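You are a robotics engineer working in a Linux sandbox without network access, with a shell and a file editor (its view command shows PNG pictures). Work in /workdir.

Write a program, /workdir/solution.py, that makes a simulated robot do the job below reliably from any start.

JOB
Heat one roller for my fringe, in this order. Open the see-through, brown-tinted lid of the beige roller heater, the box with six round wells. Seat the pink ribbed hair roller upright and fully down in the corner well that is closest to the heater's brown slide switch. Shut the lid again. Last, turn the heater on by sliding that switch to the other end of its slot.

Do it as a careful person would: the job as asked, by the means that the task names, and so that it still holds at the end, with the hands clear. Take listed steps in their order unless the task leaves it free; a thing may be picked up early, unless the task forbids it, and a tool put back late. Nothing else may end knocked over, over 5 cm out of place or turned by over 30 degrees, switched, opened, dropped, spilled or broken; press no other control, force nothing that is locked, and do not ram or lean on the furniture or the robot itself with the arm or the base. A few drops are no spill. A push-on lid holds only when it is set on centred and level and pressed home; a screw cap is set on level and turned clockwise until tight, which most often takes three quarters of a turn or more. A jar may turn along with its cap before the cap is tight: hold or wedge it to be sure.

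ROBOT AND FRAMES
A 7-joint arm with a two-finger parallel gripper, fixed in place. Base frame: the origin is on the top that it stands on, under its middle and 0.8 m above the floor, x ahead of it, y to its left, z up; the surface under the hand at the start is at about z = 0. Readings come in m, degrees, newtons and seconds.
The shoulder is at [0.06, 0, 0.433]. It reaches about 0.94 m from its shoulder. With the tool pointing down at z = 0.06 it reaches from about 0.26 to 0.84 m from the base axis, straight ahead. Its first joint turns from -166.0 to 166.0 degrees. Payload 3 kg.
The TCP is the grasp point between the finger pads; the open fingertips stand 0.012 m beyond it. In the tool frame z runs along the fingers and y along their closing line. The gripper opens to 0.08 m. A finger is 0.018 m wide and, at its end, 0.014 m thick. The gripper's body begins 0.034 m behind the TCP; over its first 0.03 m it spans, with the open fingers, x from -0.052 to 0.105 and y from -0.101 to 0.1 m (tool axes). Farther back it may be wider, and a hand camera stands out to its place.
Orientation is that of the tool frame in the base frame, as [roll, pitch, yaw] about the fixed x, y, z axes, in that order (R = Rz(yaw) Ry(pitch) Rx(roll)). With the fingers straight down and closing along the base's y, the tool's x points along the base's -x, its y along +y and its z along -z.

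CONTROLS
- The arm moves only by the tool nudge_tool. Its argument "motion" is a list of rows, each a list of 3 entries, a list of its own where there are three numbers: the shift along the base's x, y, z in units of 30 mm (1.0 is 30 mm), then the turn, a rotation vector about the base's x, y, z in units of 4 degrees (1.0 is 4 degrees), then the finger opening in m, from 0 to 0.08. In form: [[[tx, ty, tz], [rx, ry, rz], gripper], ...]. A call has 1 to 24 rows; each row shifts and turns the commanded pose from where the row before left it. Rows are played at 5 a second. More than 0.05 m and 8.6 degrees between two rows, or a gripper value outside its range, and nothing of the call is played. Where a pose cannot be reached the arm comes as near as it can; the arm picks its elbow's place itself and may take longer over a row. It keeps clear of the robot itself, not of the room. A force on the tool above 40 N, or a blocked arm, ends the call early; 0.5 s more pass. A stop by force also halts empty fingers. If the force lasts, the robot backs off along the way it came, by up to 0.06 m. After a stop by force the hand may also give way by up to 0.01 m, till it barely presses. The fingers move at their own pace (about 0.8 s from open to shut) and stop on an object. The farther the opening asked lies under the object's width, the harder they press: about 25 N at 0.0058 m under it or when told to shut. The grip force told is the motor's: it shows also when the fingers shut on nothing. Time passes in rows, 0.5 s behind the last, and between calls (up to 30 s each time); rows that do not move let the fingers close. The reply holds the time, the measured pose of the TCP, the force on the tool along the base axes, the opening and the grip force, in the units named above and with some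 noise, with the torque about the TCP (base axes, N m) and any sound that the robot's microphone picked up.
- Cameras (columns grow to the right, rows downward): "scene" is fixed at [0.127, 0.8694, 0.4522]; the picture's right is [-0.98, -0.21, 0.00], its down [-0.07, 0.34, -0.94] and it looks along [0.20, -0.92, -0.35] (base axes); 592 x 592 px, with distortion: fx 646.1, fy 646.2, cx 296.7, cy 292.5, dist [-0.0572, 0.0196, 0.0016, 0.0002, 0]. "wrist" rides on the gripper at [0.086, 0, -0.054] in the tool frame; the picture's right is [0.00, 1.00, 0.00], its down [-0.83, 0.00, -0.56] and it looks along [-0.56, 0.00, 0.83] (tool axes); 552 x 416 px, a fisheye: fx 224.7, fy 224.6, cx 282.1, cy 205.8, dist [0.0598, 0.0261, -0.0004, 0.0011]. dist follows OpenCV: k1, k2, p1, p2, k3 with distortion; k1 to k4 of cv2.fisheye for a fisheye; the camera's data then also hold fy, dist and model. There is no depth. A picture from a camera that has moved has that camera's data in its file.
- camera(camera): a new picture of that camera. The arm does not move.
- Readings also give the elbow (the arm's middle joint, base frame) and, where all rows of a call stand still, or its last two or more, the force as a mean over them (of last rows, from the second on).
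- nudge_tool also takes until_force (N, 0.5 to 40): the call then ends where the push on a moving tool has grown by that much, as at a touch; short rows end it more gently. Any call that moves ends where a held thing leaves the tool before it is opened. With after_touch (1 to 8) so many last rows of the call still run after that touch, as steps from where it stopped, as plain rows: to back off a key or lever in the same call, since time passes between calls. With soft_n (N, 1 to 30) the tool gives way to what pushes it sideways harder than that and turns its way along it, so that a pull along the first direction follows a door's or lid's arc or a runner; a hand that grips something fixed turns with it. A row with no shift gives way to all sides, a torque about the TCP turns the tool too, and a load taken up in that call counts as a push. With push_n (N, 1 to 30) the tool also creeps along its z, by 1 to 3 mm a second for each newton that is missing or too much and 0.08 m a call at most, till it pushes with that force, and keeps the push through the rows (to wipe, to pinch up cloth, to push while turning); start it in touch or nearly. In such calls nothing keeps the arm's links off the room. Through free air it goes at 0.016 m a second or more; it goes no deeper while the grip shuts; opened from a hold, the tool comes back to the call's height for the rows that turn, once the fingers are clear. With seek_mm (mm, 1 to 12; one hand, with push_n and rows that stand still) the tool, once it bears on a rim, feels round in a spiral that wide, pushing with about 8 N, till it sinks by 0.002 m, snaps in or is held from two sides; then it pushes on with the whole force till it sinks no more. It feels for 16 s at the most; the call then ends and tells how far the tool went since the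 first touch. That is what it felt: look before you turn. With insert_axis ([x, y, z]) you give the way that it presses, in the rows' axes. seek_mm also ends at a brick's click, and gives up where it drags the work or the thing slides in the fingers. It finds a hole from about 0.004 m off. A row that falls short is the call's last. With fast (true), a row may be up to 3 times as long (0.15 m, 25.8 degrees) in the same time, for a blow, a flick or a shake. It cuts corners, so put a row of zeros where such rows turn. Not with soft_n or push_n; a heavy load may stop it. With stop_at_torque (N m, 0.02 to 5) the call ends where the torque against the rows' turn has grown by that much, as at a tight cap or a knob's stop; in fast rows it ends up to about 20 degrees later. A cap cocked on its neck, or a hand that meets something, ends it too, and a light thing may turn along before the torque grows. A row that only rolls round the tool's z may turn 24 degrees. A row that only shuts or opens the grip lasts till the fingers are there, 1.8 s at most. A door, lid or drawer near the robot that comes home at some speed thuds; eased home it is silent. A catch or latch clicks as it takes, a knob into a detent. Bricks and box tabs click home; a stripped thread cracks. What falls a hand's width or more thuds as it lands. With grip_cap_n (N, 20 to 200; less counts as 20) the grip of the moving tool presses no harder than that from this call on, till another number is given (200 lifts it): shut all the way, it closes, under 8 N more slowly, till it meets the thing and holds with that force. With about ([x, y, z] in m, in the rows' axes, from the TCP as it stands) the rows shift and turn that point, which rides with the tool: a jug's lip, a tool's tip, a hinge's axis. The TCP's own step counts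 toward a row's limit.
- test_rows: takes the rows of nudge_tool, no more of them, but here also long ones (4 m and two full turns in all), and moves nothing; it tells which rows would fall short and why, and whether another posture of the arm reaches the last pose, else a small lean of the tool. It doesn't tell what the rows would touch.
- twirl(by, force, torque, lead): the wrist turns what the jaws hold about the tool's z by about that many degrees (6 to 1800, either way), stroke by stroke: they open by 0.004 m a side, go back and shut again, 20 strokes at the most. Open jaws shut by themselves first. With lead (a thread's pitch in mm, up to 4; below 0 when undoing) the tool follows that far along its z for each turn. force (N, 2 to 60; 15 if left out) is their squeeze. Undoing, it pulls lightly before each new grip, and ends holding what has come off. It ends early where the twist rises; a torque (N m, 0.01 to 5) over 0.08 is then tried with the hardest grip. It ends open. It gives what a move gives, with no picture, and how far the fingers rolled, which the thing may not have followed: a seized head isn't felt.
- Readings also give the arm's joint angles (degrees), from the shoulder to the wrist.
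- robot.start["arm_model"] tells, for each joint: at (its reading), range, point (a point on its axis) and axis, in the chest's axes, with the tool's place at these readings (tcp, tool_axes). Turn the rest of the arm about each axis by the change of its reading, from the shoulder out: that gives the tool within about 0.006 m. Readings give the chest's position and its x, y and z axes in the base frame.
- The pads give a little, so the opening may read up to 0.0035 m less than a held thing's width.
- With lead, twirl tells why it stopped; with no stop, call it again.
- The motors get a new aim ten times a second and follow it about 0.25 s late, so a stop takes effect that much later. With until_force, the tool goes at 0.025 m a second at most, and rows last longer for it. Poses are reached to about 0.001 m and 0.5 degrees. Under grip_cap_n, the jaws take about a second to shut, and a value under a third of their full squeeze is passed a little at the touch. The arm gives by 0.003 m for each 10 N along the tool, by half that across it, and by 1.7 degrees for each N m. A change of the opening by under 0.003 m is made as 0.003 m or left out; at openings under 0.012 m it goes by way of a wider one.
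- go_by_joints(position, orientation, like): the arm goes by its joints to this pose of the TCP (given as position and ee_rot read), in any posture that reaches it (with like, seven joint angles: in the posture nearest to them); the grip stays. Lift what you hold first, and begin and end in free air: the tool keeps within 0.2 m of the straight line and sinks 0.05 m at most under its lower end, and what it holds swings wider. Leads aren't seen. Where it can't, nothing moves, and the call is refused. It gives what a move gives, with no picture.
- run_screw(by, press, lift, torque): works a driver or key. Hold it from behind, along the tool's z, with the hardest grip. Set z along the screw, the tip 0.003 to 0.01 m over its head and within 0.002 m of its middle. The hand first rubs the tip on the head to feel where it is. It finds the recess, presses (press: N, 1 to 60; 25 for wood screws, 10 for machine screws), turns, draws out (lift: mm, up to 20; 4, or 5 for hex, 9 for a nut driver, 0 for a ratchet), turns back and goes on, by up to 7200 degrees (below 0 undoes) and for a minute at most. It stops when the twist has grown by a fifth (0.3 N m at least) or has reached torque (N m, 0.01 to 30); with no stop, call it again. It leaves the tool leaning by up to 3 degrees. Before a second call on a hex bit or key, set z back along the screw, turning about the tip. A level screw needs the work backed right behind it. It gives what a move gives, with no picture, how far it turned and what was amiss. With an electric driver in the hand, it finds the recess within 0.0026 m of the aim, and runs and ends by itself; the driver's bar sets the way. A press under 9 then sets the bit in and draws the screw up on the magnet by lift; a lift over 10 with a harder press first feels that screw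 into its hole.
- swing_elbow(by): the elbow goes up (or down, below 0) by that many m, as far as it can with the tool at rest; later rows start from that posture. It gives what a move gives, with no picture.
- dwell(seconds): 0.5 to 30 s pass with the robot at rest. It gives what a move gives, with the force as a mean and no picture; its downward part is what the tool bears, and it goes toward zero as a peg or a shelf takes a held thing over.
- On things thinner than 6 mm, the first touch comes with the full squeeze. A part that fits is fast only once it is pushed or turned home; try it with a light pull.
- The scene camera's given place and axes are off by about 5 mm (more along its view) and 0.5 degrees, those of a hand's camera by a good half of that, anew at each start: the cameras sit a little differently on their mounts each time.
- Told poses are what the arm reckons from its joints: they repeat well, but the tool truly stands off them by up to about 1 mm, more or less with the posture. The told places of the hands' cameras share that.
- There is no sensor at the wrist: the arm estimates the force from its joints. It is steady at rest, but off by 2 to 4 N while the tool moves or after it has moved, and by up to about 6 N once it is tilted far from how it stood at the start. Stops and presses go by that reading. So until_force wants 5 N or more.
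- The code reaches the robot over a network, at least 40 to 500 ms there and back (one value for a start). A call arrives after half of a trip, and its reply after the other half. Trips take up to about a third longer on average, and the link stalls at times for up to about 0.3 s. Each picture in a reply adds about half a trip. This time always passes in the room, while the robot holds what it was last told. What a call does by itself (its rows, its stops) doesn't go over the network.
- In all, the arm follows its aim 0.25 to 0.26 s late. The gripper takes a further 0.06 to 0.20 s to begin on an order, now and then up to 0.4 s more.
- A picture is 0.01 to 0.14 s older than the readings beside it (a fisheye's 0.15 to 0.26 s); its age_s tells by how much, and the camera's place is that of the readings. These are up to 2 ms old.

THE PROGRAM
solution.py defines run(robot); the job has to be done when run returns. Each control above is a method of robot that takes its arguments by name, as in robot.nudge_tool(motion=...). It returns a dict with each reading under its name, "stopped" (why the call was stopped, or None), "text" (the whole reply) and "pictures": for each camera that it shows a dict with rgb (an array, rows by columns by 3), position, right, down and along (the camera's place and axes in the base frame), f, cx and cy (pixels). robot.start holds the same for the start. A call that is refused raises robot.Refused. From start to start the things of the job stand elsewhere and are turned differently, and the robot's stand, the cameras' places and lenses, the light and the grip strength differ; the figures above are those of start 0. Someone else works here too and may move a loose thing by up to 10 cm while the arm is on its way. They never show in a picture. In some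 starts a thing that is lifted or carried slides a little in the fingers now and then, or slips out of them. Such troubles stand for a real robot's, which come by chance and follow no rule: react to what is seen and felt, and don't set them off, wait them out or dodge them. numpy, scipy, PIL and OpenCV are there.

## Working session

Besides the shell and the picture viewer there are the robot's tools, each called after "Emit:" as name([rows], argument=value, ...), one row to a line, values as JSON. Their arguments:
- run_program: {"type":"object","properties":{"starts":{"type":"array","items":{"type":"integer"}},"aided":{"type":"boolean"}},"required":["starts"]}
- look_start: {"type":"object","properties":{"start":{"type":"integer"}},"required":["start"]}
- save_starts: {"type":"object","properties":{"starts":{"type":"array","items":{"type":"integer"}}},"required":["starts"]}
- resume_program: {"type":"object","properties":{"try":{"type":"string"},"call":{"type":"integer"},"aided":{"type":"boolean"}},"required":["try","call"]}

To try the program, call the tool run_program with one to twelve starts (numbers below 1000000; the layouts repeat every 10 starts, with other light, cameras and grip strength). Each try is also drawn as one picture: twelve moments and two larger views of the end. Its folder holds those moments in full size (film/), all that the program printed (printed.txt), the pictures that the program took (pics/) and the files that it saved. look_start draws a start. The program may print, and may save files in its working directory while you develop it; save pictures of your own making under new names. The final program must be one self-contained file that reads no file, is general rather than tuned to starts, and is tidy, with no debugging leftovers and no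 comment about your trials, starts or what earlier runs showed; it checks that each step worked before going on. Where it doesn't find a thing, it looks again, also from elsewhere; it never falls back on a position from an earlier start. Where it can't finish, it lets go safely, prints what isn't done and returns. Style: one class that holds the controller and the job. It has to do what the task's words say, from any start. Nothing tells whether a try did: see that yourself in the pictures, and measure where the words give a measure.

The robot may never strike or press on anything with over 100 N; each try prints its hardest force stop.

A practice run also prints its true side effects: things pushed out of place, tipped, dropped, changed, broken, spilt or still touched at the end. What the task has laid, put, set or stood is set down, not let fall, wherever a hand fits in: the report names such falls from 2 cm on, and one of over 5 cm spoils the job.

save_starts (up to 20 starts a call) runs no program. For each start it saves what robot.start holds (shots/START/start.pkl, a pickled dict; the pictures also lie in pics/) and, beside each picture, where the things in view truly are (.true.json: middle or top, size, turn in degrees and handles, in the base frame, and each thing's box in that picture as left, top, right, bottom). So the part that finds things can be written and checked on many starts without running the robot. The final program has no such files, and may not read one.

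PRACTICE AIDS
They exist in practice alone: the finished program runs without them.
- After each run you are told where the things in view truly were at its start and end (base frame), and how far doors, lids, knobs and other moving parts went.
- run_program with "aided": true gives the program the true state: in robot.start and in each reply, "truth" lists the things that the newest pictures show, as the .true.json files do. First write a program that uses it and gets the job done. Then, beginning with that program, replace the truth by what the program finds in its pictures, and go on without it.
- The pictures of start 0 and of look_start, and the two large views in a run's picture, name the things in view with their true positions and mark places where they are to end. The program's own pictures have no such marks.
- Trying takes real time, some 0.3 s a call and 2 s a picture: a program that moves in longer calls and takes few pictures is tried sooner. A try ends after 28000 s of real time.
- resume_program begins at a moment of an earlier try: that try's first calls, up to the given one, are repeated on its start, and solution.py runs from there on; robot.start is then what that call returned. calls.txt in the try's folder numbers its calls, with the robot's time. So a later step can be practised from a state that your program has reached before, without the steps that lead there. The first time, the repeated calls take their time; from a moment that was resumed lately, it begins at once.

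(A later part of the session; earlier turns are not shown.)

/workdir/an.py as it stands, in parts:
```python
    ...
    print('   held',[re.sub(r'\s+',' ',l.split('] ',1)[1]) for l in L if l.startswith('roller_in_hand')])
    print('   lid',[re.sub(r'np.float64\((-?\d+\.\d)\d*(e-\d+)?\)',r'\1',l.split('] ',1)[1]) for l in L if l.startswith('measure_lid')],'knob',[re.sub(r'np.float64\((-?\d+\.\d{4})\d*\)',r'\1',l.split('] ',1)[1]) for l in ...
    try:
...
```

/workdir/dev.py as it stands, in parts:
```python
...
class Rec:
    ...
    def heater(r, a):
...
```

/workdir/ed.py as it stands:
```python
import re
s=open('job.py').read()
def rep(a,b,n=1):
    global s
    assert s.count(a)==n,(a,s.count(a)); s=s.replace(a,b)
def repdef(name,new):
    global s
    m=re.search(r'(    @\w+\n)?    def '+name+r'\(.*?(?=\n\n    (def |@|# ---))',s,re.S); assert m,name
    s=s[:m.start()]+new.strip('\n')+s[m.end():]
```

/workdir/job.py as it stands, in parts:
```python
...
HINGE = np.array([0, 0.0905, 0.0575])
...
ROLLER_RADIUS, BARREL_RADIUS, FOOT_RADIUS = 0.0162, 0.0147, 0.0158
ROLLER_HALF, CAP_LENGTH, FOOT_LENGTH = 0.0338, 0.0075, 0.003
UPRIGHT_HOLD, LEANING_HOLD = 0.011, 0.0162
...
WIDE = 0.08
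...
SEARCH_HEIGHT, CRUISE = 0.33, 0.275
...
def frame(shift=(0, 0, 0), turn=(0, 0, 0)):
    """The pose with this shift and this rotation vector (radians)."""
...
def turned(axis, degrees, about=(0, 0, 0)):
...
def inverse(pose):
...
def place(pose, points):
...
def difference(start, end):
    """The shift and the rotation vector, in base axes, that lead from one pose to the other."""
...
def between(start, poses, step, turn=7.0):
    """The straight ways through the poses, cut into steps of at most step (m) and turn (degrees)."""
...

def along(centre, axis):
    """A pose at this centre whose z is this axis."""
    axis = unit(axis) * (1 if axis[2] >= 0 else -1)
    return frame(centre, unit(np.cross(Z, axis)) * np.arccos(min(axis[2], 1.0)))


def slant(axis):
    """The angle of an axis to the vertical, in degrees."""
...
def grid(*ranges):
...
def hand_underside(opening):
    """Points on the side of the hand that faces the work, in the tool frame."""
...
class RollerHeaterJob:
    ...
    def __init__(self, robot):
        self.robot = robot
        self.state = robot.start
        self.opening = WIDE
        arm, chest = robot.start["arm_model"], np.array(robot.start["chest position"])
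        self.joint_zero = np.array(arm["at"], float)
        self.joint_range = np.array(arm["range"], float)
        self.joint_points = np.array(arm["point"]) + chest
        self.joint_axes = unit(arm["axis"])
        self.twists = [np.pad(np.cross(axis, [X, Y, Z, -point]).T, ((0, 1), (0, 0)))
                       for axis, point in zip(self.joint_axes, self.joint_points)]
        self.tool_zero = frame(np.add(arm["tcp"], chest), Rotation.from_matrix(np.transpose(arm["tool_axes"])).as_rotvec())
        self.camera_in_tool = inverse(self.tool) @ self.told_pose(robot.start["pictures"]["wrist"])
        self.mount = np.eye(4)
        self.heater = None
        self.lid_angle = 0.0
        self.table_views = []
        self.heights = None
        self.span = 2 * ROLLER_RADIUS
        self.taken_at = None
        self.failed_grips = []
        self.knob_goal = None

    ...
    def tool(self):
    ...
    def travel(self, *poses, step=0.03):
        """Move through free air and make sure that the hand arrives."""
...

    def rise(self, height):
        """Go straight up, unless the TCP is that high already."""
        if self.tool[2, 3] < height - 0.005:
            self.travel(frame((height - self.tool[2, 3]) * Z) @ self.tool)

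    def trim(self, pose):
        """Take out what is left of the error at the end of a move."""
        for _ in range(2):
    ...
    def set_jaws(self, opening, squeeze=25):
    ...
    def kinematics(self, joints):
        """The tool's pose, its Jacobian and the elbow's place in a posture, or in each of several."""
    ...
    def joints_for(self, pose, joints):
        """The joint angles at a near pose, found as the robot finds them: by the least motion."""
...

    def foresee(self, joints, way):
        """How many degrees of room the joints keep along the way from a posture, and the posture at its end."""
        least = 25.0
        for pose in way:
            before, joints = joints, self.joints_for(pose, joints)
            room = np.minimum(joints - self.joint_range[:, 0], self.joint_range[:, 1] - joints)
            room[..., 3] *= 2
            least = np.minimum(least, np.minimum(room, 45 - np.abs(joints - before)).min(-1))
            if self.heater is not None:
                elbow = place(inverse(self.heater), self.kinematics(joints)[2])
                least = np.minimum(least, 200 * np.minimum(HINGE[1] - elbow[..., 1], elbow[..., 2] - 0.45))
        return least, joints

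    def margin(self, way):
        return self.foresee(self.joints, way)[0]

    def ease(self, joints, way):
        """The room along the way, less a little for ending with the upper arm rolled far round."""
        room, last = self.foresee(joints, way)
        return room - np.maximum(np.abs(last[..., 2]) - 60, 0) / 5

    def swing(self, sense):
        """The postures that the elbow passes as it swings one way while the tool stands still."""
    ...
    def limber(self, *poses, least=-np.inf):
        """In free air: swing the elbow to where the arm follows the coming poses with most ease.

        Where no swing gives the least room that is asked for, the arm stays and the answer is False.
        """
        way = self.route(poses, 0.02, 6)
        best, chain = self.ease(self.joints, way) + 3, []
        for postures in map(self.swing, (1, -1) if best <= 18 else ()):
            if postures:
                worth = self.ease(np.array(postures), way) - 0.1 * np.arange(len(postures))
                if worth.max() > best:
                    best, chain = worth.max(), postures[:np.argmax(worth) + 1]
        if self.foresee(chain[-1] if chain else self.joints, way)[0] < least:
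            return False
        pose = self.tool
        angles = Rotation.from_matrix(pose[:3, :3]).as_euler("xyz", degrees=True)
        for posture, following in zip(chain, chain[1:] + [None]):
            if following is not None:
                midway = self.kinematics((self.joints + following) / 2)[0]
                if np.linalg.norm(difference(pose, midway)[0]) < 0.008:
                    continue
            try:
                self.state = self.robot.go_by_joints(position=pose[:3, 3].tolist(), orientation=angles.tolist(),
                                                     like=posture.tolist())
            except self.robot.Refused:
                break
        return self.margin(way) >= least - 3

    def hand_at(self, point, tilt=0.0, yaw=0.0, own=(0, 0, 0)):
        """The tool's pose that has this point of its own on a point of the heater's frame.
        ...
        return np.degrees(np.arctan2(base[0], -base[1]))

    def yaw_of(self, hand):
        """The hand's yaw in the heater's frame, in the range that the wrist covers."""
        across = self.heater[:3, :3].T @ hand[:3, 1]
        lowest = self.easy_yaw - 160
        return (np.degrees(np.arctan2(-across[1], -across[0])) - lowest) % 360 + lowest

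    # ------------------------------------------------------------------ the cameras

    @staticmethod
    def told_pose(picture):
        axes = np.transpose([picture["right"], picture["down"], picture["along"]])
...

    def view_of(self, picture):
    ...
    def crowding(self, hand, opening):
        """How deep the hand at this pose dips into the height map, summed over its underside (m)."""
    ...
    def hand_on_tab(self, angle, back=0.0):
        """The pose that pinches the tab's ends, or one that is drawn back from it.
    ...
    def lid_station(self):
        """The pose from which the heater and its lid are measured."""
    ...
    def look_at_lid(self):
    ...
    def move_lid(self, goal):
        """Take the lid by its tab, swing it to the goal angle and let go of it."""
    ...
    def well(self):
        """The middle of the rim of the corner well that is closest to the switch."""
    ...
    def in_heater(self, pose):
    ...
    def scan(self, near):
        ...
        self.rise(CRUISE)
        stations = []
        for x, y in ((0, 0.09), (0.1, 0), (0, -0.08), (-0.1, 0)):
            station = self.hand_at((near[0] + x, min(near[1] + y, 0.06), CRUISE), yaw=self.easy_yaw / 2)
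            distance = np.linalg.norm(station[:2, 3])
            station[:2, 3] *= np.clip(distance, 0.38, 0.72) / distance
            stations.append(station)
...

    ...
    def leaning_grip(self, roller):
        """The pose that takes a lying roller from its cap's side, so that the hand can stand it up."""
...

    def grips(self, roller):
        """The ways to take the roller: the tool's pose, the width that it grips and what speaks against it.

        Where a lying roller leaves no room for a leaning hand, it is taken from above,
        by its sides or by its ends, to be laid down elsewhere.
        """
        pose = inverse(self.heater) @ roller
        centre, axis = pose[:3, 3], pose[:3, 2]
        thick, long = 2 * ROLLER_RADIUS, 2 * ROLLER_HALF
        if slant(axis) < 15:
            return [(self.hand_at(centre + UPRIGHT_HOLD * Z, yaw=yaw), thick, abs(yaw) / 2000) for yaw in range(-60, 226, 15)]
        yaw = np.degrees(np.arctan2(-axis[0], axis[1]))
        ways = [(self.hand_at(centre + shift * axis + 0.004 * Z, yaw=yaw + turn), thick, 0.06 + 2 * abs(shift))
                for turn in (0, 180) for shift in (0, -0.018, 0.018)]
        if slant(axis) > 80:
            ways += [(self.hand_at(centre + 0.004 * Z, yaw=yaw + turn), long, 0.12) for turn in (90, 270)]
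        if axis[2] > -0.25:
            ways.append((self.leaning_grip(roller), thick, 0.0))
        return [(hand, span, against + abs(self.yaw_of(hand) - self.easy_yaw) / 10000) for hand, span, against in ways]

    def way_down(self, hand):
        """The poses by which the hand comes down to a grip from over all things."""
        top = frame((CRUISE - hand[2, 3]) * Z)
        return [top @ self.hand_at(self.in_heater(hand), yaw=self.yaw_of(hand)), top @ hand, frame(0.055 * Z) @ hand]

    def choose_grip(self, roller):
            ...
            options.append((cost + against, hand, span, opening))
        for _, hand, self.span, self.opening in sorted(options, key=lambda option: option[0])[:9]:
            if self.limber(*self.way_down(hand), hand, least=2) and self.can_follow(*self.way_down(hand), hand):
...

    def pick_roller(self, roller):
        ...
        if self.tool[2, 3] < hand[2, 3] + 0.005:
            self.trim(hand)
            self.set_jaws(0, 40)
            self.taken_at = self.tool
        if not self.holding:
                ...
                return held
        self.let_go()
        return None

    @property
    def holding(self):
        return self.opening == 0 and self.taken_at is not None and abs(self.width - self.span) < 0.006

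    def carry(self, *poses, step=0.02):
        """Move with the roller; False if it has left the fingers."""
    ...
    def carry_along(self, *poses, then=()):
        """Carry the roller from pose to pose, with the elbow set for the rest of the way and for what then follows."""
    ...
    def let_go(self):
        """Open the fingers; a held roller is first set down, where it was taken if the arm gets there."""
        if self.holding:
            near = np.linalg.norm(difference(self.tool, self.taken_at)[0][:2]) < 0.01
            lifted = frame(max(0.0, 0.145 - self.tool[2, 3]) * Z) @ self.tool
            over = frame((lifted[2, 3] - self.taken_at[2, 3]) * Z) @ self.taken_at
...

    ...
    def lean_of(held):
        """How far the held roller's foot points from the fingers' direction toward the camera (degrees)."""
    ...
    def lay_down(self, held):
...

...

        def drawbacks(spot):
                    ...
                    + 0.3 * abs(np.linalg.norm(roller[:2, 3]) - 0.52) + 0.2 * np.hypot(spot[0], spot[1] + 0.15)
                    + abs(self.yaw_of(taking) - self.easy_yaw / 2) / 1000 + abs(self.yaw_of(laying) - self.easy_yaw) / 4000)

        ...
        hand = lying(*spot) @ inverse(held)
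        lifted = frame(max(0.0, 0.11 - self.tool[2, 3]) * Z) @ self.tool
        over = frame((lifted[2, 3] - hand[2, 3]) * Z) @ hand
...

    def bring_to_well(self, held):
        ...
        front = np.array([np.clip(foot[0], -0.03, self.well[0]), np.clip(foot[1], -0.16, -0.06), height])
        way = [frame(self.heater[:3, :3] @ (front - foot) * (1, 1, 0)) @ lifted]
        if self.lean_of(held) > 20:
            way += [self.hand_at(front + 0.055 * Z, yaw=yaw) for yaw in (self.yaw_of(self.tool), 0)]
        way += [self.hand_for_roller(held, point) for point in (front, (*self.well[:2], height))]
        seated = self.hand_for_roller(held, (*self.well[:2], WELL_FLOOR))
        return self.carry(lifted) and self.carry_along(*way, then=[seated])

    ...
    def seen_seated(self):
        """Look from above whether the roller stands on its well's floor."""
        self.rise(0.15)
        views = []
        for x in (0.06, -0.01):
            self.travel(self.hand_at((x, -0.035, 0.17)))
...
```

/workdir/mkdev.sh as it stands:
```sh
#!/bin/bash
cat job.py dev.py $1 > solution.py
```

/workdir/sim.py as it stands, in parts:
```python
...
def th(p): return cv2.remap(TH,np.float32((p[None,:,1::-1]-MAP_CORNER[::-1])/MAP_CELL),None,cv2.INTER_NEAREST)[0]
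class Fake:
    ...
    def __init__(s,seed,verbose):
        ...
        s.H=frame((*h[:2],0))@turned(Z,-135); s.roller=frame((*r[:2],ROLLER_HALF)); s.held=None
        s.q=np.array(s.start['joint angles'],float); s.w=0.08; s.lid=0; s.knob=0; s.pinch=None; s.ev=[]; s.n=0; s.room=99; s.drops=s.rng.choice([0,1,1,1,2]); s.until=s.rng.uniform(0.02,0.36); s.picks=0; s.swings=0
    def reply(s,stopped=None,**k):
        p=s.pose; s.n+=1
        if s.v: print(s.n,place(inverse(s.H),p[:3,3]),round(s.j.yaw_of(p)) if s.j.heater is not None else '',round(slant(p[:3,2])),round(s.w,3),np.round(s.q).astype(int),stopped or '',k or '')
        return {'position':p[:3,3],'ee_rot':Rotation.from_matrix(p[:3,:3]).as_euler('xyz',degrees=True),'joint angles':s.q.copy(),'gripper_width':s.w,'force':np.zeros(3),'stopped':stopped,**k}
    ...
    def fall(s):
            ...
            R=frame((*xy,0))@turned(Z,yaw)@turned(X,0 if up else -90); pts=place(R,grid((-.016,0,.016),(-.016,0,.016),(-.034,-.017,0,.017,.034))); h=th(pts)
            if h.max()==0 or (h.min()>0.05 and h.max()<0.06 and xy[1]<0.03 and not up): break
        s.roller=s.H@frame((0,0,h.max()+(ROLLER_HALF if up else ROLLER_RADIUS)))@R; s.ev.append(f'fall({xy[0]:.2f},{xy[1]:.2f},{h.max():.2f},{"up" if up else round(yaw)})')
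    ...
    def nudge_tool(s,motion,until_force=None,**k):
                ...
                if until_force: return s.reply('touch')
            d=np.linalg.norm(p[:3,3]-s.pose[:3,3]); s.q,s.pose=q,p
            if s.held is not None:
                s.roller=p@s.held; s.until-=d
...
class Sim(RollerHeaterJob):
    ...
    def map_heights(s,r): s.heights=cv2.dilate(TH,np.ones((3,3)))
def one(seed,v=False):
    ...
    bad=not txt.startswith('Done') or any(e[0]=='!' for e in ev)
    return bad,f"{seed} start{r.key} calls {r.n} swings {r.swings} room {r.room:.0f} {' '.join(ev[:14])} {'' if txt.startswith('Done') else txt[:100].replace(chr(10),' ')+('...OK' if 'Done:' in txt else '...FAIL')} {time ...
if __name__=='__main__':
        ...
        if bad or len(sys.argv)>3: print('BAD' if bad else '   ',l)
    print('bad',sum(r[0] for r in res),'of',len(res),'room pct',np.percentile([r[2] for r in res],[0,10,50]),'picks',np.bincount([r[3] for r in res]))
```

```bash
cd /workdir && cat > p4.py <<'E'
exec(open('ed.py').read())
repdef('ease','''
    def ease(self, joints, way):
        """The worth of a posture for the way: room counts most, and then an elbow that ends up rather than aside."""
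        room, last = self.foresee(joints, way)
        return np.minimum(3 * room, room + 20) - np.maximum(np.abs(last[..., 2]) - 30, 0) / 4
''')
rep("best, chain = self.ease(self.joints, way) + 3, []","best, chain = self.ease(self.joints, way) + 6, []")
rep("(1, -1) if best <= 18 else ()","(1, -1) if best < 45 else ()")
rep("""        self.opening = WIDE
        self.rise(CRUISE)
        stations = []
""","""        stations = []
""")
rep("np.clip(distance, 0.38, 0.72)","np.clip(distance, 0.41, 0.72)")
rep("""        views = []
        for index, station in enumerate(stations):
""","""        self.opening = WIDE
        self.limber(frame((CRUISE - self.tool[2, 3]) * Z) @ self.tool, *stations)
        self.rise(CRUISE)
        views = []
        for index, station in enumerate(stations):
""")
rep('''    # ------------------------------------------------------------------ the cameras
''','''    def twist_of(self, hand):
        """What speaks against the hand's yaw: next to nothing until the wrist nears the end of its range."""
        return 0.3 * ((self.yaw_of(hand) - self.easy_yaw - 40) / 180) ** 4

    # ------------------------------------------------------------------ the cameras
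''')
repdef('grips','''
    def grips(self, roller):
        """The ways to take the roller: the tool's pose, the width that it grips and what speaks against it.

        Where a lying roller leaves no room for a leaning hand, it is taken from above,
        by its sides or by its ends, to be laid down elsewhere.
        """
        pose = inverse(self.heater) @ roller
        centre, axis = pose[:3, 3], pose[:3, 2]
        thick, long = 2 * ROLLER_RADIUS, 2 * ROLLER_HALF
        if slant(axis) < 15:
            return [(self.hand_at(centre + UPRIGHT_HOLD * Z, yaw=yaw), thick, abs(yaw) / 2000) for yaw in range(-60, 226, 15)]
        yaw = np.degrees(np.arctan2(-axis[0], axis[1]))
        ways = [(self.leaning_grip(roller), thick, 0.0)] * bool(axis[2] > -0.25)
        for turn, tilt, height in grid((0, 180), (0, -25), (0.004, 0.008)):
            against = 0.04 - tilt / 500 + 5 * height
            ways += [(self.hand_at(centre + shift * axis + height * Z, tilt, yaw + turn), thick, against + 2 * abs(shift))
                     for shift in (0, -0.018, 0.018)]
            if slant(axis) > 80:
                ways.append((self.hand_at(centre + height * Z, tilt, yaw + turn + 90), long, against + 0.06))
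        return [(hand, span, against + self.twist_of(hand)) for hand, span, against in ways]
''')
rep("key=lambda option: option[0])[:9]:","key=lambda option: option[0])[:20]:")
rep("""            self.trim(hand)
            self.set_jaws(0, 40)
""","""            self.trim(frame(max(0.0, self.tool[2, 3] - hand[2, 3] - 0.001) * Z) @ hand)
            self.set_jaws(0, 40)
""")
rep("abs(self.yaw_of(taking) - self.easy_yaw / 2) / 1000 + abs(self.yaw_of(laying) - self.easy_yaw) / 4000)",
    "abs(self.yaw_of(taking) - self.easy_yaw / 2) / 1000 + self.twist_of(laying))")
rep("""        if self.holding:
            near = np.linalg.norm(difference(self.tool, self.taken_at)""","""        if self.holding:
            self.failed_grips.append(self.taken_at)
            near = np.linalg.norm(difference(self.tool, self.taken_at)""")
open('job.py','w').write(s)
s=open('sim.py').read()
s=s.replace("            if h.max()==0 or","            if xy[0]>0.1 and xy[1]>-0.09 and not os.environ.get('SIDE'): continue\n            if h.max()==0 or")
open('sim.py','w').write(s)
E
python p4.py; time python sim.py 0 120 | cut -c1-230
```

```text
BAD 20 start20 calls 117 swings 12 room -2 pick0@0 fall(-0.04,-0.18,0.00,355) pick45@-5 fall(-0.07,-0.16,0.00,up) !LIMIT55 pick0@0  4s
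BAD 33 start3 calls 111 swings 15 room -2 pick0@45 fall(0.05,-0.13,0.00,196) touch pick45@196 !LIMIT72 Trouble: the arm does not reach a pose that it needs. Done: the roller is in its well, the lid is sh...OK 5s
BAD 45 start15 calls 146 swings 14 room -2 pick0@0 fall(-0.10,-0.18,0.00,214) pick45@214 fall(0.02,-0.11,0.00,261) !LIMIT63 pick90e@171 pick45@120 Trouble: the arm has no room for a move. Done: the roller is in its well, the lid i
BAD 82 start22 calls 318 swings 16 room 7 pick0@0 fall(0.02,-0.12,0.00,110) touch Trouble: the roller could not be seated. Trouble: the roller could not be seated. Trouble: the rolle...FAIL 57s
BAD 90 start0 calls 322 swings 52 room 10 pick0@0 fall(0.02,0.03,0.06,309) !HIT49 touch !HIT58 touch !HIT67 touch !HIT75 touch !HIT83 touch !HIT93 touch Trouble: the roller could not be seated. Trouble: the roller could not be sea
BAD 109 start19 calls 104 swings 11 room 5 pick0@0 fall(0.07,-0.04,0.06,181) pick45@181 !HIT53  4s
bad 6 of 120 room pct [-2.465  6.233  7.797] picks [ 0 33 35 37 10  5]
real	5m30.934s
user	10m52.974s
sys	0m0.154s
```

```bash
cd /workdir && cp job.py job_v4.py && (python sim.py 20 0 v | sed -n '53,60p' > o1.txt; python sim.py 33 0 v | grep -B9 -m1 Trouble > o2.txt ; python sim.py 109 0 v | sed -n '48,58p' > o5.txt) & python sim.py 45 0 v | grep -B7 -m1 Trouble > o3.txt; wait; tail -n 20 o1.txt o2.txt o3.txt o5.txt 2>/dev/null| sed -E 's/ +/ /g'
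cat > t16.py <<'E'
from sim import *
r=Fake(82,False); j=Sim(r); r.j=j; j.heater=r.H; j.map_heights(None)
for x,y,z,yaw in ((0.02,-0.12,0,110),(0.02,0.03,0.056,309),(0.04,-0.107,0,90),(0.05,-0.125,0,10)):
    R=r.H@frame((x,y,z+ROLLER_RADIUS))@turned(Z,yaw)@turned(X,-90); o=[]
    for hand,span,ag in j.grips(R):
        op=min(span+0.014,WIDE); pts=place(inverse(r.H)@hand,hand_underside(op)); d=th(pts)-pts[:,2]
        o.append((round(j.crowding(hand,op),2),round(j.yaw_of(hand)),round(slant(hand[:3,2])),round(span,2),round(d.max(),3),hand_underside(op)[d.argmax()].round(3).tolist()))
    print(x,y,yaw,*sorted(o)[:3],sep='\n   ')
E
python t16.py | sed 's/np.float64//g'
```

```text
==> o1.txt <==
52 [-0.03 -0.16 0.141] 0 0 0.032 [ 93 23 -33 148 45 18 64] 
53 [-0.03 -0.159 0.14 ] 0 45 0.032 [136 57 -59 140 18 35 107] 
fall(-0.07,-0.16,0.00,up)
54 [ 0.001 -0.11 0.14 ] 0 45 0 [135 55 -59 149 19 28 105] left 
55 [ 0.001 -0.11 0.275] 0 45 0.08 [157 50 -88 153 11 42 98] 
56 [ 0.001 -0.05 0.275] 24 15 0.08 [ 163 22 -117 160 10 27 57] {'short': 1}
57 [ 0.001 -0.05 0.275] 24 15 0.08 [ 154 31 -104 159 31 31 42] {'like': 1}
58 [ 0.008 -0.067 0.275] 28 10 0.08 [ 159 29 -110 159 33 34 37] {'short': 1}

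==> o2.txt <==
66 [ 0.062 -0.015 0.113] 0 45 0.032 [134 57 -51 158 33 17 97] 
67 [ 0.062 -0.015 0.08 ] 0 45 0.032 [129 61 -45 154 35 14 99] 
68 [ 0.062 -0.015 0.08 ] 0 45 0.048 [129 61 -45 154 35 14 99] 
69 [ 0.062 -0.015 0.125] 0 45 0.048 [136 56 -53 159 32 18 97] 
70 [ 0.062 -0.015 0.15 ] 0 45 0.048 [141 54 -59 161 31 21 96] 
71 [ 0.06 -0.035 0.17 ] 0 0 0.048 [107 8 -57 166 35 12 61] 
72 [-0.01 -0.035 0.17 ] 0 0 0.048 [ 98 17 -48 153 41 20 57] 
73 [-0.01 -0.035 0.198] 0 0 0.062 [108 11 -61 155 27 21 67] {'short': 1}
74 [-0.01 -0.035 0.198] 0 0 0.062 [108 11 -61 155 27 21 67] {'short': 1}
Trouble: the arm does not reach a pose that it needs.

==> o3.txt <==
59 [-0.03 -0.147 0.141] 54 0 0.032 [102 25 -36 146 48 19 14] 
60 [-0.03 -0.147 0.141] 0 0 0.032 [111 29 -44 145 57 24 61] 
61 [-0.03 -0.147 0.14 ] 0 45 0.032 [142 63 -61 136 28 43 103] 
fall(0.02,-0.11,0.00,261)
62 [ 0.021 -0.072 0.14 ] 0 45 0 [143 59 -60 150 31 31 98] left 
63 [ 0.021 -0.072 0.275] 0 45 0.08 [163 57 -88 155 21 46 93] 
64 [ 0.021 -0.032 0.275] 17 25 0.08 [ 164 37 -104 163 22 30 64] {'short': 1}
Trouble: the arm has no room for a move.

==> o5.txt <==
47 [0.051 0.06 0.275] 35 0 0.08 [ 53 -16 -38 159 -17 34 40] 
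48 [0.055 0.014 0.275] 35 0 0.08 [ 54 -19 -33 163 -19 35 47] 
49 [ 0.023 -0.106 0.275] 35 0 0.08 [ 65 -16 -23 162 -11 33 62] 
50 [-0.049 -0.029 0.275] 35 0 0.08 [ 65 -3 -30 148 -2 34 46] 
51 [ 0.075 -0.063 0.275] 181 13 0.06 [ 68 -27 -32 169 -43 41 -64] 
52 [ 0.075 -0.063 0.126] 181 45 0.06 [ 67 19 -14 156 -76 42 -10] 
53 [ 0.075 -0.063 0.071] 181 45 0.06 [ 67 31 -13 150 -81 38 -1] 
54 [ 0.075 -0.063 0.071] 181 45 0.032 [ 67 31 -13 150 -81 38 -1] 
55 [ 0.075 -0.063 0.086] 181 45 0.032 [ 67 28 -14 152 -79 39 -3] 
56 [ 0.075 -0.063 0.086] 181 45 0.032 [ 67 28 -14 152 -79 39 -3] 
57 [ 0.063 -0.114 0.086] 181 45 0.032 [ 70 28 -8 149 -70 42 -6] 
0.02
   -0.12
   110
   ((0.07), 20, 0, 0.07, (0.016), [-0.01, -0.07, -0.016])
   ((0.07), 200, 0, 0.07, (0.016), [0.01, 0.07, -0.016])
   ((0.09), 20, 0, 0.07, (0.02), [-0.01, -0.07, -0.016])
0.02
   0.03
   309
   ((0.61), 129, 25, 0.03, (0.089), [-0.005, -0.105, -0.036])
   ((0.61), 129, 25, 0.03, (0.093), [-0.005, -0.105, -0.036])
   ((0.82), 219, 25, 0.07, (0.081), [0.015, 0.095, -0.036])
0.04
   -0.107
   90
   ((0.0), 0, 0, 0.07, (-0.001), [-0.042, -0.02, -0.042])
   ((0.0), 180, 0, 0.07, (-0.002), [0.075, -0.015, -0.034])
   ((0.03), 0, 0, 0.07, (0.003), [-0.042, -0.02, -0.042])
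0.05
   -0.125
   10
   ((0.0), 10, 0, 0.03, (-0.01), [-0.052, -0.03, -0.042])
   ((0.0), 10, 0, 0.03, (-0.006), [-0.052, -0.03, -0.042])
   ((0.0), 10, 0, 0.03, (-0.001), [-0.052, -0.02, -0.042])Exception ignored on flushing sys.stdout:
BrokenPipeError: [Errno 32] Broken pipe
```

```bash
cd /workdir && cat > p5.py <<'E'
exec(open('ed.py').read())
repdef('rise','''
    def rise(self, height):
        """Go straight up, unless the TCP is that high already."""
        top = raised(self.tool, height)
        if top[2, 3] > self.tool[2, 3] + 0.005:
            self.travel(top)
''')
rep('''def along(centre, axis):''','''def raised(pose, height):
    """The pose lifted to this height if it is lower; near its base the folded arm cannot lift it as high."""
    return frame(max(0.0, min(height, np.linalg.norm(pose[:2, 3]) - 0.13) - pose[2, 3]) * Z) @ pose


def along(centre, axis):''')
rep("self.limber(frame((CRUISE - self.tool[2, 3]) * Z) @ self.tool, *stations)","self.limber(raised(self.tool, CRUISE), *stations)")
rep("""        top = frame((CRUISE - hand[2, 3]) * Z)
        return [top @ self.hand_at(self.in_heater(hand), yaw=self.yaw_of(hand)), top @ hand, frame(0.055 * Z) @ hand]""",
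"""        return [raised(self.upright(hand), CRUISE), raised(hand, CRUISE), frame(0.055 * Z) @ hand]""")
rep('''    def twist_of(self, hand):''','''    def upright(self, hand):
        """The hand at the same place and yaw, but with its fingers straight down."""
        return self.hand_at(self.in_heater(hand), yaw=self.yaw_of(hand))

    def twist_of(self, hand):''')
rep("lifted = frame(max(0.0, 0.145 - self.tool[2, 3]) * Z) @ self.tool","lifted = raised(self.tool, 0.145)")
rep("lifted = frame(max(0.0, 0.11 - self.tool[2, 3]) * Z) @ self.tool","lifted = raised(self.tool, 0.11)")
rep("""            if slant(axis) > 80:
                ways.append((self.hand_at(centre + height * Z, tilt, yaw + turn + 90), long, against + 0.06))
""","""            ways += [(self.hand_at(centre + shift * np.cross(axis, Z) + height * Z, tilt, yaw + turn + 90), long,
                      against + 0.06 + 5 * abs(shift)) for shift in (0, -0.007, 0.007) if slant(axis) > 80]
""")
rep("""                self.let_go()
            elif np.linalg.norm(near[:2] - self.well[:2]) < 0.06 and self.seen_seated():
                return
""","""                self.let_go()
                continue
            self.rise(0.15)
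            self.travel(self.upright(self.tool))
            if np.linalg.norm(near[:2] - self.well[:2]) < 0.06 and self.seen_seated():
                return
""")
rep("""        self.rise(0.15)
        views = []
        for x in (0.06, -0.01):""","""        views = []
        for x in (0.06, -0.01):""")
open('job.py','w').write(s)
E
python p5.py; time SIDE=1 python sim.py 0 130 | cut -c1-200
```

```text
BAD 18 start18 calls 75 swings 6 room 7 pick0@0 fall(0.23,-0.07,0.00,265) Trouble: the roller is out of the hand's reach. Trouble: the roller is out of the hand's reach. Trou...FAIL 13s
BAD 21 start21 calls 64 swings 7 room -1 pick0@0 fall(0.03,-0.12,0.00,0) pick90@180 !LIMIT54 Trouble: the roller could not be carried to its place. The hand could not be drawn clear: the arm ha...FAIL
BAD 58 start28 calls 111 swings 11 room -6 pick0@0 fall(0.04,-0.03,0.06,97) pick45@97 !LIMIT78  3s
BAD 59 start29 calls 106 swings 20 room 2 pick0@0 fall(0.15,0.00,0.00,282) !HIT57 touch Trouble: the roller is out of the hand's reach. Trouble: the roller is out of the hand's reach. Trou...FAIL 17s
BAD 63 start3 calls 76 swings 6 room 7 pick0@45 fall(0.21,0.04,0.00,176) Trouble: the roller is out of the hand's reach. Trouble: the roller is out of the hand's reach. Trou...FAIL 12s
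BAD 90 start0 calls 320 swings 43 room 9 pick0@0 fall(0.02,0.03,0.06,309) !HIT52 touch !HIT61 touch !HIT69 touch !HIT77 touch !HIT85 touch !HIT95 touch Trouble: the roller could not be seated. Trouble
BAD 96 start6 calls 145 swings 19 room 3 pick0@0 fall(0.18,0.06,0.00,20) pick90e@110 !HIT62 fall(-0.01,-0.19,0.00,94) pick90@94 pick45@30  8s
BAD 102 start12 calls 76 swings 7 room 7 pick0@0 fall(0.16,0.05,0.00,124) Trouble: the roller is out of the hand's reach. Trouble: the roller is out of the hand's reach. Trou...FAIL 13s
BAD 109 start19 calls 108 swings 13 room 6 pick0@0 fall(0.07,-0.04,0.06,181) pick45@181 !HIT55  4s
BAD 116 start26 calls 145 swings 35 room 2 pick0@0 fall(0.14,0.02,0.00,197) touch !HIT112 touch Trouble: the roller is out of the hand's reach. Trouble: the roller is out of the hand's reach. Trou...F
bad 10 of 130 room pct [-6.341  5.853  7.342] picks [ 0 38 32 42 13  5]
real	5m34.759s
user	11m3.570s
sys	0m0.146s
```

```bash
cd /workdir && (SIDE=1 python sim.py 21 0 v 2>/dev/null| sed -n '46,60p' > o1.txt) & cd /workdir; SIDE=1 python sim.py 58 0 v 2>/dev/null| sed -n '68,84p' > o3.txt; wait; tail -n 20 o1.txt o3.txt | sed -E 's/ +/ /g'
```

```text
==> o1.txt <==
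45 [ 0.02 -0.153 0.275] 35 0 0.08 [ 73 -15 -24 161 -11 33 69] 
46 [-0.079 -0.073 0.275] 35 0 0.08 [ 73 2 -32 143 2 35 49] 
47 [ 0.034 -0.122 0.24 ] 180 0 0.06 [ 84 -13 -41 164 -19 27 -75] 
48 [ 0.034 -0.122 0.079] 180 0 0.06 [ 63 29 -3 150 69 1 -143] 
49 [ 0.034 -0.122 0.024] 180 0 0.06 [ 34 45 24 140 81 -17 -164] 
50 [ 0.034 -0.122 0.024] 180 0 0.032 [ 34 45 24 140 81 -17 -164] 
51 [ 0.034 -0.122 0.039] 180 0 0.032 [ 34 43 24 138 96 -16 -179] 
52 [ 0.034 -0.122 0.11 ] 180 0 0.032 [ 15 39 43 137 114 -28 -201] 
53 [ 0.034 -0.122 0.11 ] 180 0 0.032 [ 8 43 50 139 106 -33 -195] {'like': 1}
54 [ 0.034 -0.122 0.11 ] 180 0 0.032 [ 22 36 36 136 123 -24 -209] {'like': 1}
55 [-0.013 -0.181 0.11 ] 180 0 0.032 [ 26 44 39 123 125 -32 -208] {'short': 1}
56 [-0.013 -0.181 0.11 ] 180 0 0.032 [ 26 44 39 123 125 -32 -208] {'short': 1}
57 [-0.013 -0.181 0.11 ] 180 0 0.032 [ 26 44 39 123 125 -32 -208] {'short': 1}
Trouble: the roller could not be carried to its place.
58 [-0.013 -0.181 0.024] 180 0 0.032 [ 37 53 27 119 117 -24 -199] 

==> o3.txt <==
67 [ 0.062 -0.012 0.113] 0 45 0.032 [124 59 -48 158 39 8 87] 
68 [ 0.062 -0.012 0.08 ] 0 45 0.032 [119 62 -42 155 40 5 89] 
69 [ 0.062 -0.012 0.08 ] 0 45 0.048 [119 62 -42 155 40 5 89] 
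70 [ 0.062 -0.012 0.125] 0 45 0.048 [126 58 -51 159 38 9 87] 
71 [ 0.062 -0.012 0.15 ] 0 45 0.048 [131 56 -56 162 37 12 85] 
72 [ 0.062 -0.012 0.15 ] 0 0 0.048 [ 64 12 -26 163 38 8 46] 
73 [ 0.06 -0.035 0.17 ] 0 0 0.048 [ 78 6 -40 166 21 10 62] 
74 [-0.01 -0.035 0.17 ] 0 0 0.048 [ 74 14 -34 153 28 17 59] 
75 [-0.01 -0.035 0.225] 0 0 0.062 [ 86 1 -52 155 1 24 79] 
76 [0. 0.06 0.255] 0 0 0.062 [ 79 -4 -59 152 -7 30 71] 
77 [0. 0.06 0.255] 0 0 0.062 [100 -12 -82 151 -23 33 82] {'like': 1}
78 [0. 0.06 0.255] 0 0 0.062 [102 -15 -85 151 -28 34 86] {'like': 1}
79 [0. 0.133 0.236] 0 30 0.062 [ 75 9 -59 149 -59 22 116] {'short': 1}
80 [0. 0.133 0.236] 0 30 0.062 [ 92 17 -75 151 -44 15 106] {'like': 1}
81 [0. 0.133 0.236] 0 30 0.062 [102 32 -76 153 11 10 66] {'like': 1}
82 [0. 0.133 0.236] 0 30 0.062 [106 42 -73 151 42 15 43] {'like': 1}
83 [0. 0.171 0.205] 0 42 0.062 [ 95 52 -61 148 45 2 47] 
```

```bash
cd /workdir && cat > t17.py <<'E'
from sim import *
r=Fake(21,False); j=Sim(r)
for q in ([84,-13,-41,164,-19,27,-75],[63,29,-3,150,69,1,-143],[34,45,24,140,81,-17,-164],[62,20,-7,150,12,10,88],[87,50,-55,147,38,-2,51],[88,37,-59,149,35,7,46],[108,11,-61,155,27,21,67],[86,1,-52,155,1,24,79],[147,12,-92,145,20,37,84],[112,62,-46,137,101,40,41],[119,62,-42,155,40,5,89],[94,48,-30,126,67,24,53],[62,4,-12,139,2,36,93],[119,19,-93,150,34,36,42],[64,12,-26,163,38,8,46],[79,-4,-59,152,-7,30,71]):
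    J=j.kinematics(np.array(q,float))[1]; print(q,np.linalg.svd(J)[1][-1].round(3),np.linalg.svd(J*np.array([3,3,3,1,1,1])[:,None])[1][-1].round(3))
E
python t17.py
```

```text
[84, -13, -41, 164, -19, 27, -75] 0.105 0.258
[63, 29, -3, 150, 69, 1, -143] 0.055 0.103
[34, 45, 24, 140, 81, -17, -164] 0.028 0.051
[62, 20, -7, 150, 12, 10, 88] 0.156 0.231
[87, 50, -55, 147, 38, -2, 51] 0.138 0.285
[88, 37, -59, 149, 35, 7, 46] 0.112 0.274
[108, 11, -61, 155, 27, 21, 67] 0.047 0.133
[86, 1, -52, 155, 1, 24, 79] 0.059 0.155
[147, 12, -92, 145, 20, 37, 84] 0.043 0.125
[112, 62, -46, 137, 101, 40, 41] 0.188 0.352
[119, 62, -42, 155, 40, 5, 89] 0.144 0.306
[94, 48, -30, 126, 67, 24, 53] 0.164 0.287
[62, 4, -12, 139, 2, 36, 93] 0.21 0.389
[119, 19, -93, 150, 34, 36, 42] 0.064 0.189
[64, 12, -26, 163, 38, 8, 46] 0.048 0.109
[79, -4, -59, 152, -7, 30, 71] 0.062 0.168
```

```bash
cd /workdir && cat > p6.py <<'E'
exec(open('ed.py').read())
repdef('foresee','''
    def foresee(self, joints, way):
        """The room that the arm keeps along the way from a posture, and the posture at the way's end.

        Room is counted in degrees to the joints' limits. Little of it is left, too, near a singular
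        posture, and where the elbow comes low or close to the wall.
        """
        least = 25.0
        for pose in way:
            before, joints = joints, self.joints_for(pose, joints)
            _, jacobian, elbow = self.kinematics(joints)
            room = np.minimum(joints - self.joint_range[:, 0], self.joint_range[:, 1] - joints)
            room[..., 3] *= 2
            least = np.minimum(least, np.minimum(room, 45 - np.abs(joints - before)).min(-1))
            least = np.minimum(least, 150 * np.linalg.svd(jacobian, compute_uv=False)[..., -1])
            if self.heater is not None:
                elbow = place(inverse(self.heater), elbow)
                least = np.minimum(least, 200 * np.minimum(HINGE[1] - elbow[..., 1], elbow[..., 2] - 0.45))
        return least, joints
''')
open('job.py','w').write(s)
s=open('sim.py').read()
s=s.replace("s.q,s.pose=q,p\n","s.q,s.pose=q,p; s.sig=min(s.sig,np.linalg.svd(s.j.kinematics(q)[1])[1][-1])\n").replace("s.swings=0","s.swings=0; s.sig=1")
s=s.replace(",r.room,r.picks",",r.room,r.picks,r.sig,r.swings").replace("'picks',np.bincount","'sig',np.percentile([r[4] for r in res],[0,10,50]),'swings',np.mean([r[5] for r in res]),'picks',np.bincount")
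open('sim.py','w').write(s)
E
python p6.py; time python sim.py 0 150 | cut -c1-200
```

```text
BAD 90 start0 calls 331 swings 54 room 8 pick0@0 fall(0.02,0.03,0.06,309) !HIT58 touch !HIT67 touch !HIT76 touch !HIT84 touch !HIT92 touch !HIT104 touch Trouble: the roller could not be seated. Troubl
BAD 109 start19 calls 113 swings 18 room 6 pick0@0 fall(0.07,-0.04,0.06,181) pick45@181 !HIT59  4s
BAD 136 start16 calls 104 swings 12 room 7 pick0@0 fall(-0.05,-0.26,0.00,77) pick45@77 !HIT57  4s
BAD 139 start19 calls 127 swings 16 room 7 pick0@0 fall(0.04,-0.14,0.00,347) touch !HIT58 pick90@167 !HIT59 pick45@30  7s
bad 4 of 150 room pct [3.35  5.316 6.84 ] sig [0.021 0.024 0.031] swings 16.62 picks [ 0 36 41 55 11  7]
real	6m26.068s
user	12m38.897s
sys	0m0.163s
```

```bash
cd /workdir && sed -i "s/stopped or '',k or '')/stopped or '',k or '',round(np.linalg.svd(s.j.kinematics(s.q)[1])[1][-1],3),round(s.sig,3))/" sim.py && python sim.py 136 0 v 2>/dev/null| sed -E -e 's/ +/ /g' -e "s/\{'like': 1\}/L/" | awk 'NR<=30 || (NR>=52 && NR<=60) || NR>=76'
```

```text
1 [-0.042 -0.002 0.33 ] 0 0.08 [ 49 -10 -18 146 -4 44 34] 0.2 0.2
2 [-0.02 -0.1 0.3 ] 0 0 0.08 [ 50 -11 -7 153 -2 38 90] 0.209 0.2
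3 [ 0. -0.03 0.19] 0 0 0.08 [ 46 6 -12 157 4 17 75] 0.141 0.141
4 [ 0. -0.035 0.167] 0 0 0.062 [ 46 11 -10 156 8 13 73] 0.132 0.132
5 [ 0. -0.035 0.167] 0 0 0.062 [ 80 15 -39 155 34 17 54] L 0.071 0.132
6 [ 0. -0.035 0.167] 0 0 0.062 [102 24 -57 152 55 24 40] L 0.081 0.132
7 [ 0. -0.035 0.167] 0 0 0.062 [112 34 -66 150 67 33 33] L 0.104 0.132
8 [ 0. -0.035 0.151] 0 0 0.062 [108 35 -61 149 71 32 30] 0.112 0.099
9 [ 0. -0.035 0.127] 0 0 0.062 [103 39 -55 147 76 32 26] 0.124 0.099
10 [ 0. -0.035 0.127] 0 0 0.04 [103 39 -55 147 76 32 26] 0.124 0.099
11 [ 0. -0.027 0.14 ] 0 0 0.04 [105 37 -58 148 73 32 27] 0.118 0.099
12 [ 0. -0.008 0.164] 0 0 0.04 [107 35 -65 149 67 34 29] 0.109 0.099
13 [0. 0.016 0.184] 0 0 0.04 [108 33 -70 149 63 36 28] 0.105 0.099
14 [0. 0.041 0.196] 0 4 0.04 [109 35 -73 149 60 34 29] 0.107 0.099
15 [0. 0.068 0.204] 0 9 0.04 [107 38 -74 149 59 32 29] 0.113 0.099
16 [0. 0.096 0.206] 0 13 0.04 [104 40 -72 148 60 29 27] 0.119 0.099
17 [0. 0.123 0.203] 0 18 0.04 [100 43 -69 146 61 26 25] 0.123 0.099
18 [-0. 0.149 0.194] 0 28 0.04 [ 97 49 -64 145 65 17 25] 0.119 0.099
19 [0. 0.166 0.185] 0 35 0.04 [ 94 55 -59 143 68 10 26] 0.106 0.099
20 [0. 0.177 0.178] 0 41 0.04 [ 93 59 -56 142 70 6 27] 0.094 0.094
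21 [0. 0.177 0.178] 0 41 0.062 [ 93 59 -56 142 70 6 27] 0.094 0.094
22 [0. 0.163 0.215] 0 41 0.062 [102 59 -65 146 65 12 31] 0.116 0.094
23 [0. 0.163 0.225] 0 41 0.062 [104 59 -67 147 64 13 32] 0.12 0.094
24 [0. 0.06 0.255] 0 0 0.062 [117 36 -90 148 54 47 29] 0.114 0.094
25 [0. 0.06 0.255] 0 0 0.062 [115 67 -92 145 75 73 17] L 0.194 0.094
26 [0. 0.06 0.255] 0 0 0.062 [115 79 -93 145 81 82 15] L 0.213 0.094
27 [0. 0.06 0.275] 0 0 0.08 [115 78 -96 144 78 84 16] 0.213 0.094
28 [-0.1 -0.1 0.275] 35 0 0.08 [128 78 -93 133 79 84 5] 0.221 0.094
29 [-0.1 -0.1 0.275] 35 0 0.08 [128 51 -87 134 62 62 12] L 0.172 0.094
30 [-0.1 -0.1 0.275] 35 0 0.08 [125 27 -80 137 39 45 26] L 0.101 0.094
51 [-0.051 -0.343 0.275] 35 0 0.08 [ 93 6 -20 138 3 37 80] 0.19 0.094
52 [-0.151 -0.263 0.275] 35 0 0.08 [ 84 16 -23 125 9 41 64] 0.188 0.094
53 [-0.071 -0.258 0.07 ] 77 45 0.06 [ 70 51 -14 101 29 75 5] 0.171 0.094
54 [-0.071 -0.258 0.015] 77 45 0.06 [ 69 58 -13 97 30 72 4] 0.163 0.094
55 [-0.071 -0.258 0.015] 77 45 0.032 [ 69 58 -13 97 30 72 4] 0.163 0.094
56 [-0.071 -0.258 0.03 ] 77 45 0.032 [ 69 56 -13 98 30 73 4] 0.166 0.094
57 [-0.071 -0.258 0.085] 77 45 0.032 [ 70 49 -15 103 29 76 5] 0.173 0.094
58 [-0.071 -0.148 0.085] 77 45 0.032 [ 64 48 -19 105 24 76 -3] 0.176 0.094
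59 [-0.018 -0.16 0.141] 77 0 0.032 [ 80 19 -22 151 32 13 -4] 0.099 0.094
75 [0. 0.06 0.255] 0 0 0.062 [ 98 -10 -79 151 -19 32 80] L 0.042 0.046
76 [0. 0.171 0.205] 0 42 0.062 [ 90 42 -71 149 -36 1 110] 0.147 0.028
77 [0. 0.18 0.182] 0 42 0.062 [ 85 46 -67 148 -35 -3 111] 0.164 0.028
78 [0. 0.18 0.182] 0 42 0.04 [ 85 46 -67 148 -35 -3 111] 0.164 0.028
79 [0. 0.165 0.192] 0 35 0.04 [ 82 35 -66 148 -37 2 106] 0.135 0.028
80 [0. 0.147 0.199] 0 28 0.04 [ 75 23 -60 149 -36 8 100] 0.104 0.028
81 [0. 0.121 0.205] 0 18 0.04 [ 63 13 -47 151 -27 14 88] 0.091 0.028
82 [0. 0.093 0.206] 0 13 0.04 [ 61 10 -42 152 -20 16 84] 0.091 0.028
83 [0. 0.066 0.201] 0 9 0.04 [ 58 8 -36 153 -11 17 78] 0.094 0.028
84 [0. 0.039 0.192] 0 4 0.04 [ 55 9 -29 154 0 17 71] 0.099 0.028
85 [0. 0.015 0.177] 0 0 0.04 [ 51 11 -21 154 14 16 62] 0.106 0.028
86 [ 0. -0.008 0.157] 0 0 0.04 [ 51 14 -17 154 18 13 62] 0.105 0.028
87 [ 0. -0.027 0.134] 0 0 0.04 [ 50 18 -11 154 23 9 61] 0.109 0.028
88 [ 0. -0.035 0.12 ] 0 0 0.04 [ 48 21 -8 153 25 7 60] 0.113 0.028
89 [ 0. -0.037 0.117] 0 0 0.04 [ 48 22 -8 153 26 6 60] 0.114 0.028
90 [ 0. -0.037 0.117] 0 0 0.062 [ 48 22 -8 153 26 6 60] 0.114 0.028
91 [ 0. -0.037 0.157] 0 0 0.062 [ 56 13 -17 155 19 12 66] 0.099 0.028
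92 [ 0. -0.035 0.167] 0 0 0.062 [ 57 11 -20 156 16 14 67] 0.097 0.028
93 [ 0.063 -0.085 0.141] 0 12 0.032 [ 94 16 -46 167 -7 3 102] 0.06 0.028
94 [ 0.054 -0.074 0.092] 0 12 0.032 [ 75 28 -28 162 -6 -6 101] 0.133 0.028
95 [ 0.054 -0.07 0.073] 0 12 0.032 [ 71 32 -25 160 -6 -9 101] 0.157 0.028
96 [ 0.054 -0.07 0.073] 0 12 0.011 [ 71 32 -25 160 -6 -9 101] 0.157 0.028
97 [ 0.054 -0.07 0.07 ] 0 12 0.011 [ 71 33 -25 160 -6 -9 101] 0.159 0.028
98 [ 0.075 -0.07 0.07 ] 0 12 0.011 [ 72 33 -25 163 -6 -12 101] 0.151 0.028
99 [ 0.073 -0.07 0.073] 0 12 0.011 [ 72 32 -25 163 -6 -11 101] 0.149 0.028
100 [ 0.073 -0.07 0.073] 0 12 0.032 [ 72 32 -25 163 -6 -11 101] 0.149 0.028
101 [ 0.073 -0.076 0.102] 0 12 0.032 [ 79 25 -31 166 -5 -6 100] 0.111 0.028
102 [ 0.063 -0.086 0.146] 0 12 0.032 [ 99 15 -49 167 -4 4 99] 0.053 0.028
103 [ 0. -0.035 0.167] 0 0 0.062 [ 53 11 -16 156 13 14 70] 0.108 0.028
104 [ 0.02 -0.08 0.22] 0 0 0.08 [ 60 -4 -21 162 -4 22 88] 0.126 0.028
Done: the roller is in its well, the lid is shut and the heater is on.
136 start16 calls 104 swings 12 room 7 pick0@0 fall(-0.05,-0.26,0.00,77) pick45@77 !HIT57 ...FAIL 5s
```

```bash
cd /workdir && cat > p7.py <<'E'
exec(open('ed.py').read())
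repdef('set_lid','''
    def lid_arc(self, goal):
        """The poses of the hand as it comes to the tab, swings the lid to the goal angle and draws back."""
        arc = [self.hand_on_tab(angle) for angle in np.linspace(self.lid_angle, goal, 8)]
        return [self.hand_on_tab(self.lid_angle, 0.05), *arc, self.hand_on_tab(goal, 0.04)]

    def set_lid(self, goal, tolerance):
        """Swing the lid until it is seen to stand at the goal angle."""
        self.opening = 0.062
        self.limber(self.lid_station(), *self.lid_arc(goal))
        for attempt in range(4):
            self.look_at_lid()
            if abs(self.lid_angle - goal) < tolerance:
                return
            if attempt < 3:
                self.limber(*self.lid_arc(goal))
                self.move_lid(goal)
        raise RuntimeError(f"the lid stays at {self.lid_angle:.0f} degrees")
''')
rep("""        way = [frame(self.heater[:3, :3] @ (front - foot) * (1, 1, 0)) @ lifted]
        if self.lean_of(held) > 20:
            way += [self.hand_at(front + 0.055 * Z, yaw=yaw) for yaw in (self.yaw_of(self.tool), 0)]
""","""        if self.lean_of(held) > 20:
            way = [self.hand_at(front + 0.055 * Z, yaw=yaw) for yaw in (self.yaw_of(self.tool), 0)]
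        else:
            way = [frame(self.heater[:3, :3] @ (front - foot) * (1, 1, 0)) @ lifted]
""")
open('job.py','w').write(s)
E
python p7.py; time python sim.py 100 260 | cut -c1-200
```

```text
BAD 109 start19 calls 113 swings 19 room 6 pick0@0 fall(0.07,-0.04,0.06,181) pick45@181 !HIT60  4s
BAD 139 start19 calls 130 swings 20 room 8 pick0@0 fall(0.04,-0.14,0.00,347) touch !HIT58 pick90@167 !HIT59 pick45@30  6s
BAD 151 start1 calls 127 swings 20 room 8 pick0@0 fall(0.03,-0.14,0.00,326) touch !HIT55 pick90@146 !HIT56 pick45@30  5s
BAD 158 start8 calls 320 swings 45 room 7 pick0@0 fall(-0.13,0.06,0.00,up) touch !HIT71 touch !HIT84 touch !HIT93 touch !HIT112 touch !HIT126 touch !HIT134 Trouble: the roller could not be seated. Tro
BAD 162 start12 calls 122 swings 15 room 7 pick0@0 fall(0.02,-0.14,0.00,76) touch !HIT54 pick90e@166 !HIT55 pick45@30  5s
BAD 173 start23 calls 137 swings 14 room 7 pick0@45 fall(-0.14,-0.11,0.00,323) pick90@143 !HIT59 fall(-0.07,-0.18,0.00,24) pick90@24 pick45@30  6s
BAD 235 start25 calls 77 swings 9 room 10 pick0@0 fall(-0.31,-0.37,0.00,129) Trouble: the roller is out of the hand's reach. Trouble: the roller is out of the hand's reach. Trou...FAIL 17s
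bad 7 of 160 room pct [3.196 6.044 7.334] sig [0.02  0.024 0.034] swings 17.1125 picks [ 0 29 47 67 11  6]
real	7m21.909s
user	14m32.875s
sys	0m0.149s
```

```bash
cd /workdir && cat > p8.py <<'E'
exec(open('ed.py').read())
rep("""        lifted = raised(self.tool, 0.11)
        over = frame((lifted[2, 3] - hand[2, 3]) * Z) @ hand
        shifted = frame(over[:3, 3] - lifted[:3, 3]) @ lifted
        if self.carry(lifted) and self.carry_along(shifted, over, frame(0.012 * Z) @ hand, then=[hand]):
""","""        for height in (0.11, CRUISE):
            lifted = raised(self.tool, height)
            over = frame((lifted[2, 3] - hand[2, 3]) * Z) @ hand
            way = [frame(over[:3, 3] - lifted[:3, 3]) @ lifted, over, frame(0.012 * Z) @ hand]
            if all(self.crowding(pose, self.width) < 0.05 for pose in between(lifted, way[:2], 0.01)):
                break
        if self.carry(lifted) and self.carry_along(*way, then=[hand]):
""")
open('job.py','w').write(s)
E
python p8.py; python sim.py 173 174 all; cp job.py job_v5.py; ./mkdev.sh drop.py
```

```text
    173 start23 calls 139 swings 14 room 7 pick0@45 fall(-0.14,-0.11,0.00,323) pick90@143 fall(-0.14,-0.05,0.00,24) pick90e@114 pick45@30  10s
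bad 0 of 1 room pct [7.08 7.08 7.08] sig [0.024 0.024 0.024] swings 14.0 picks [0 0 0 0 1]
```

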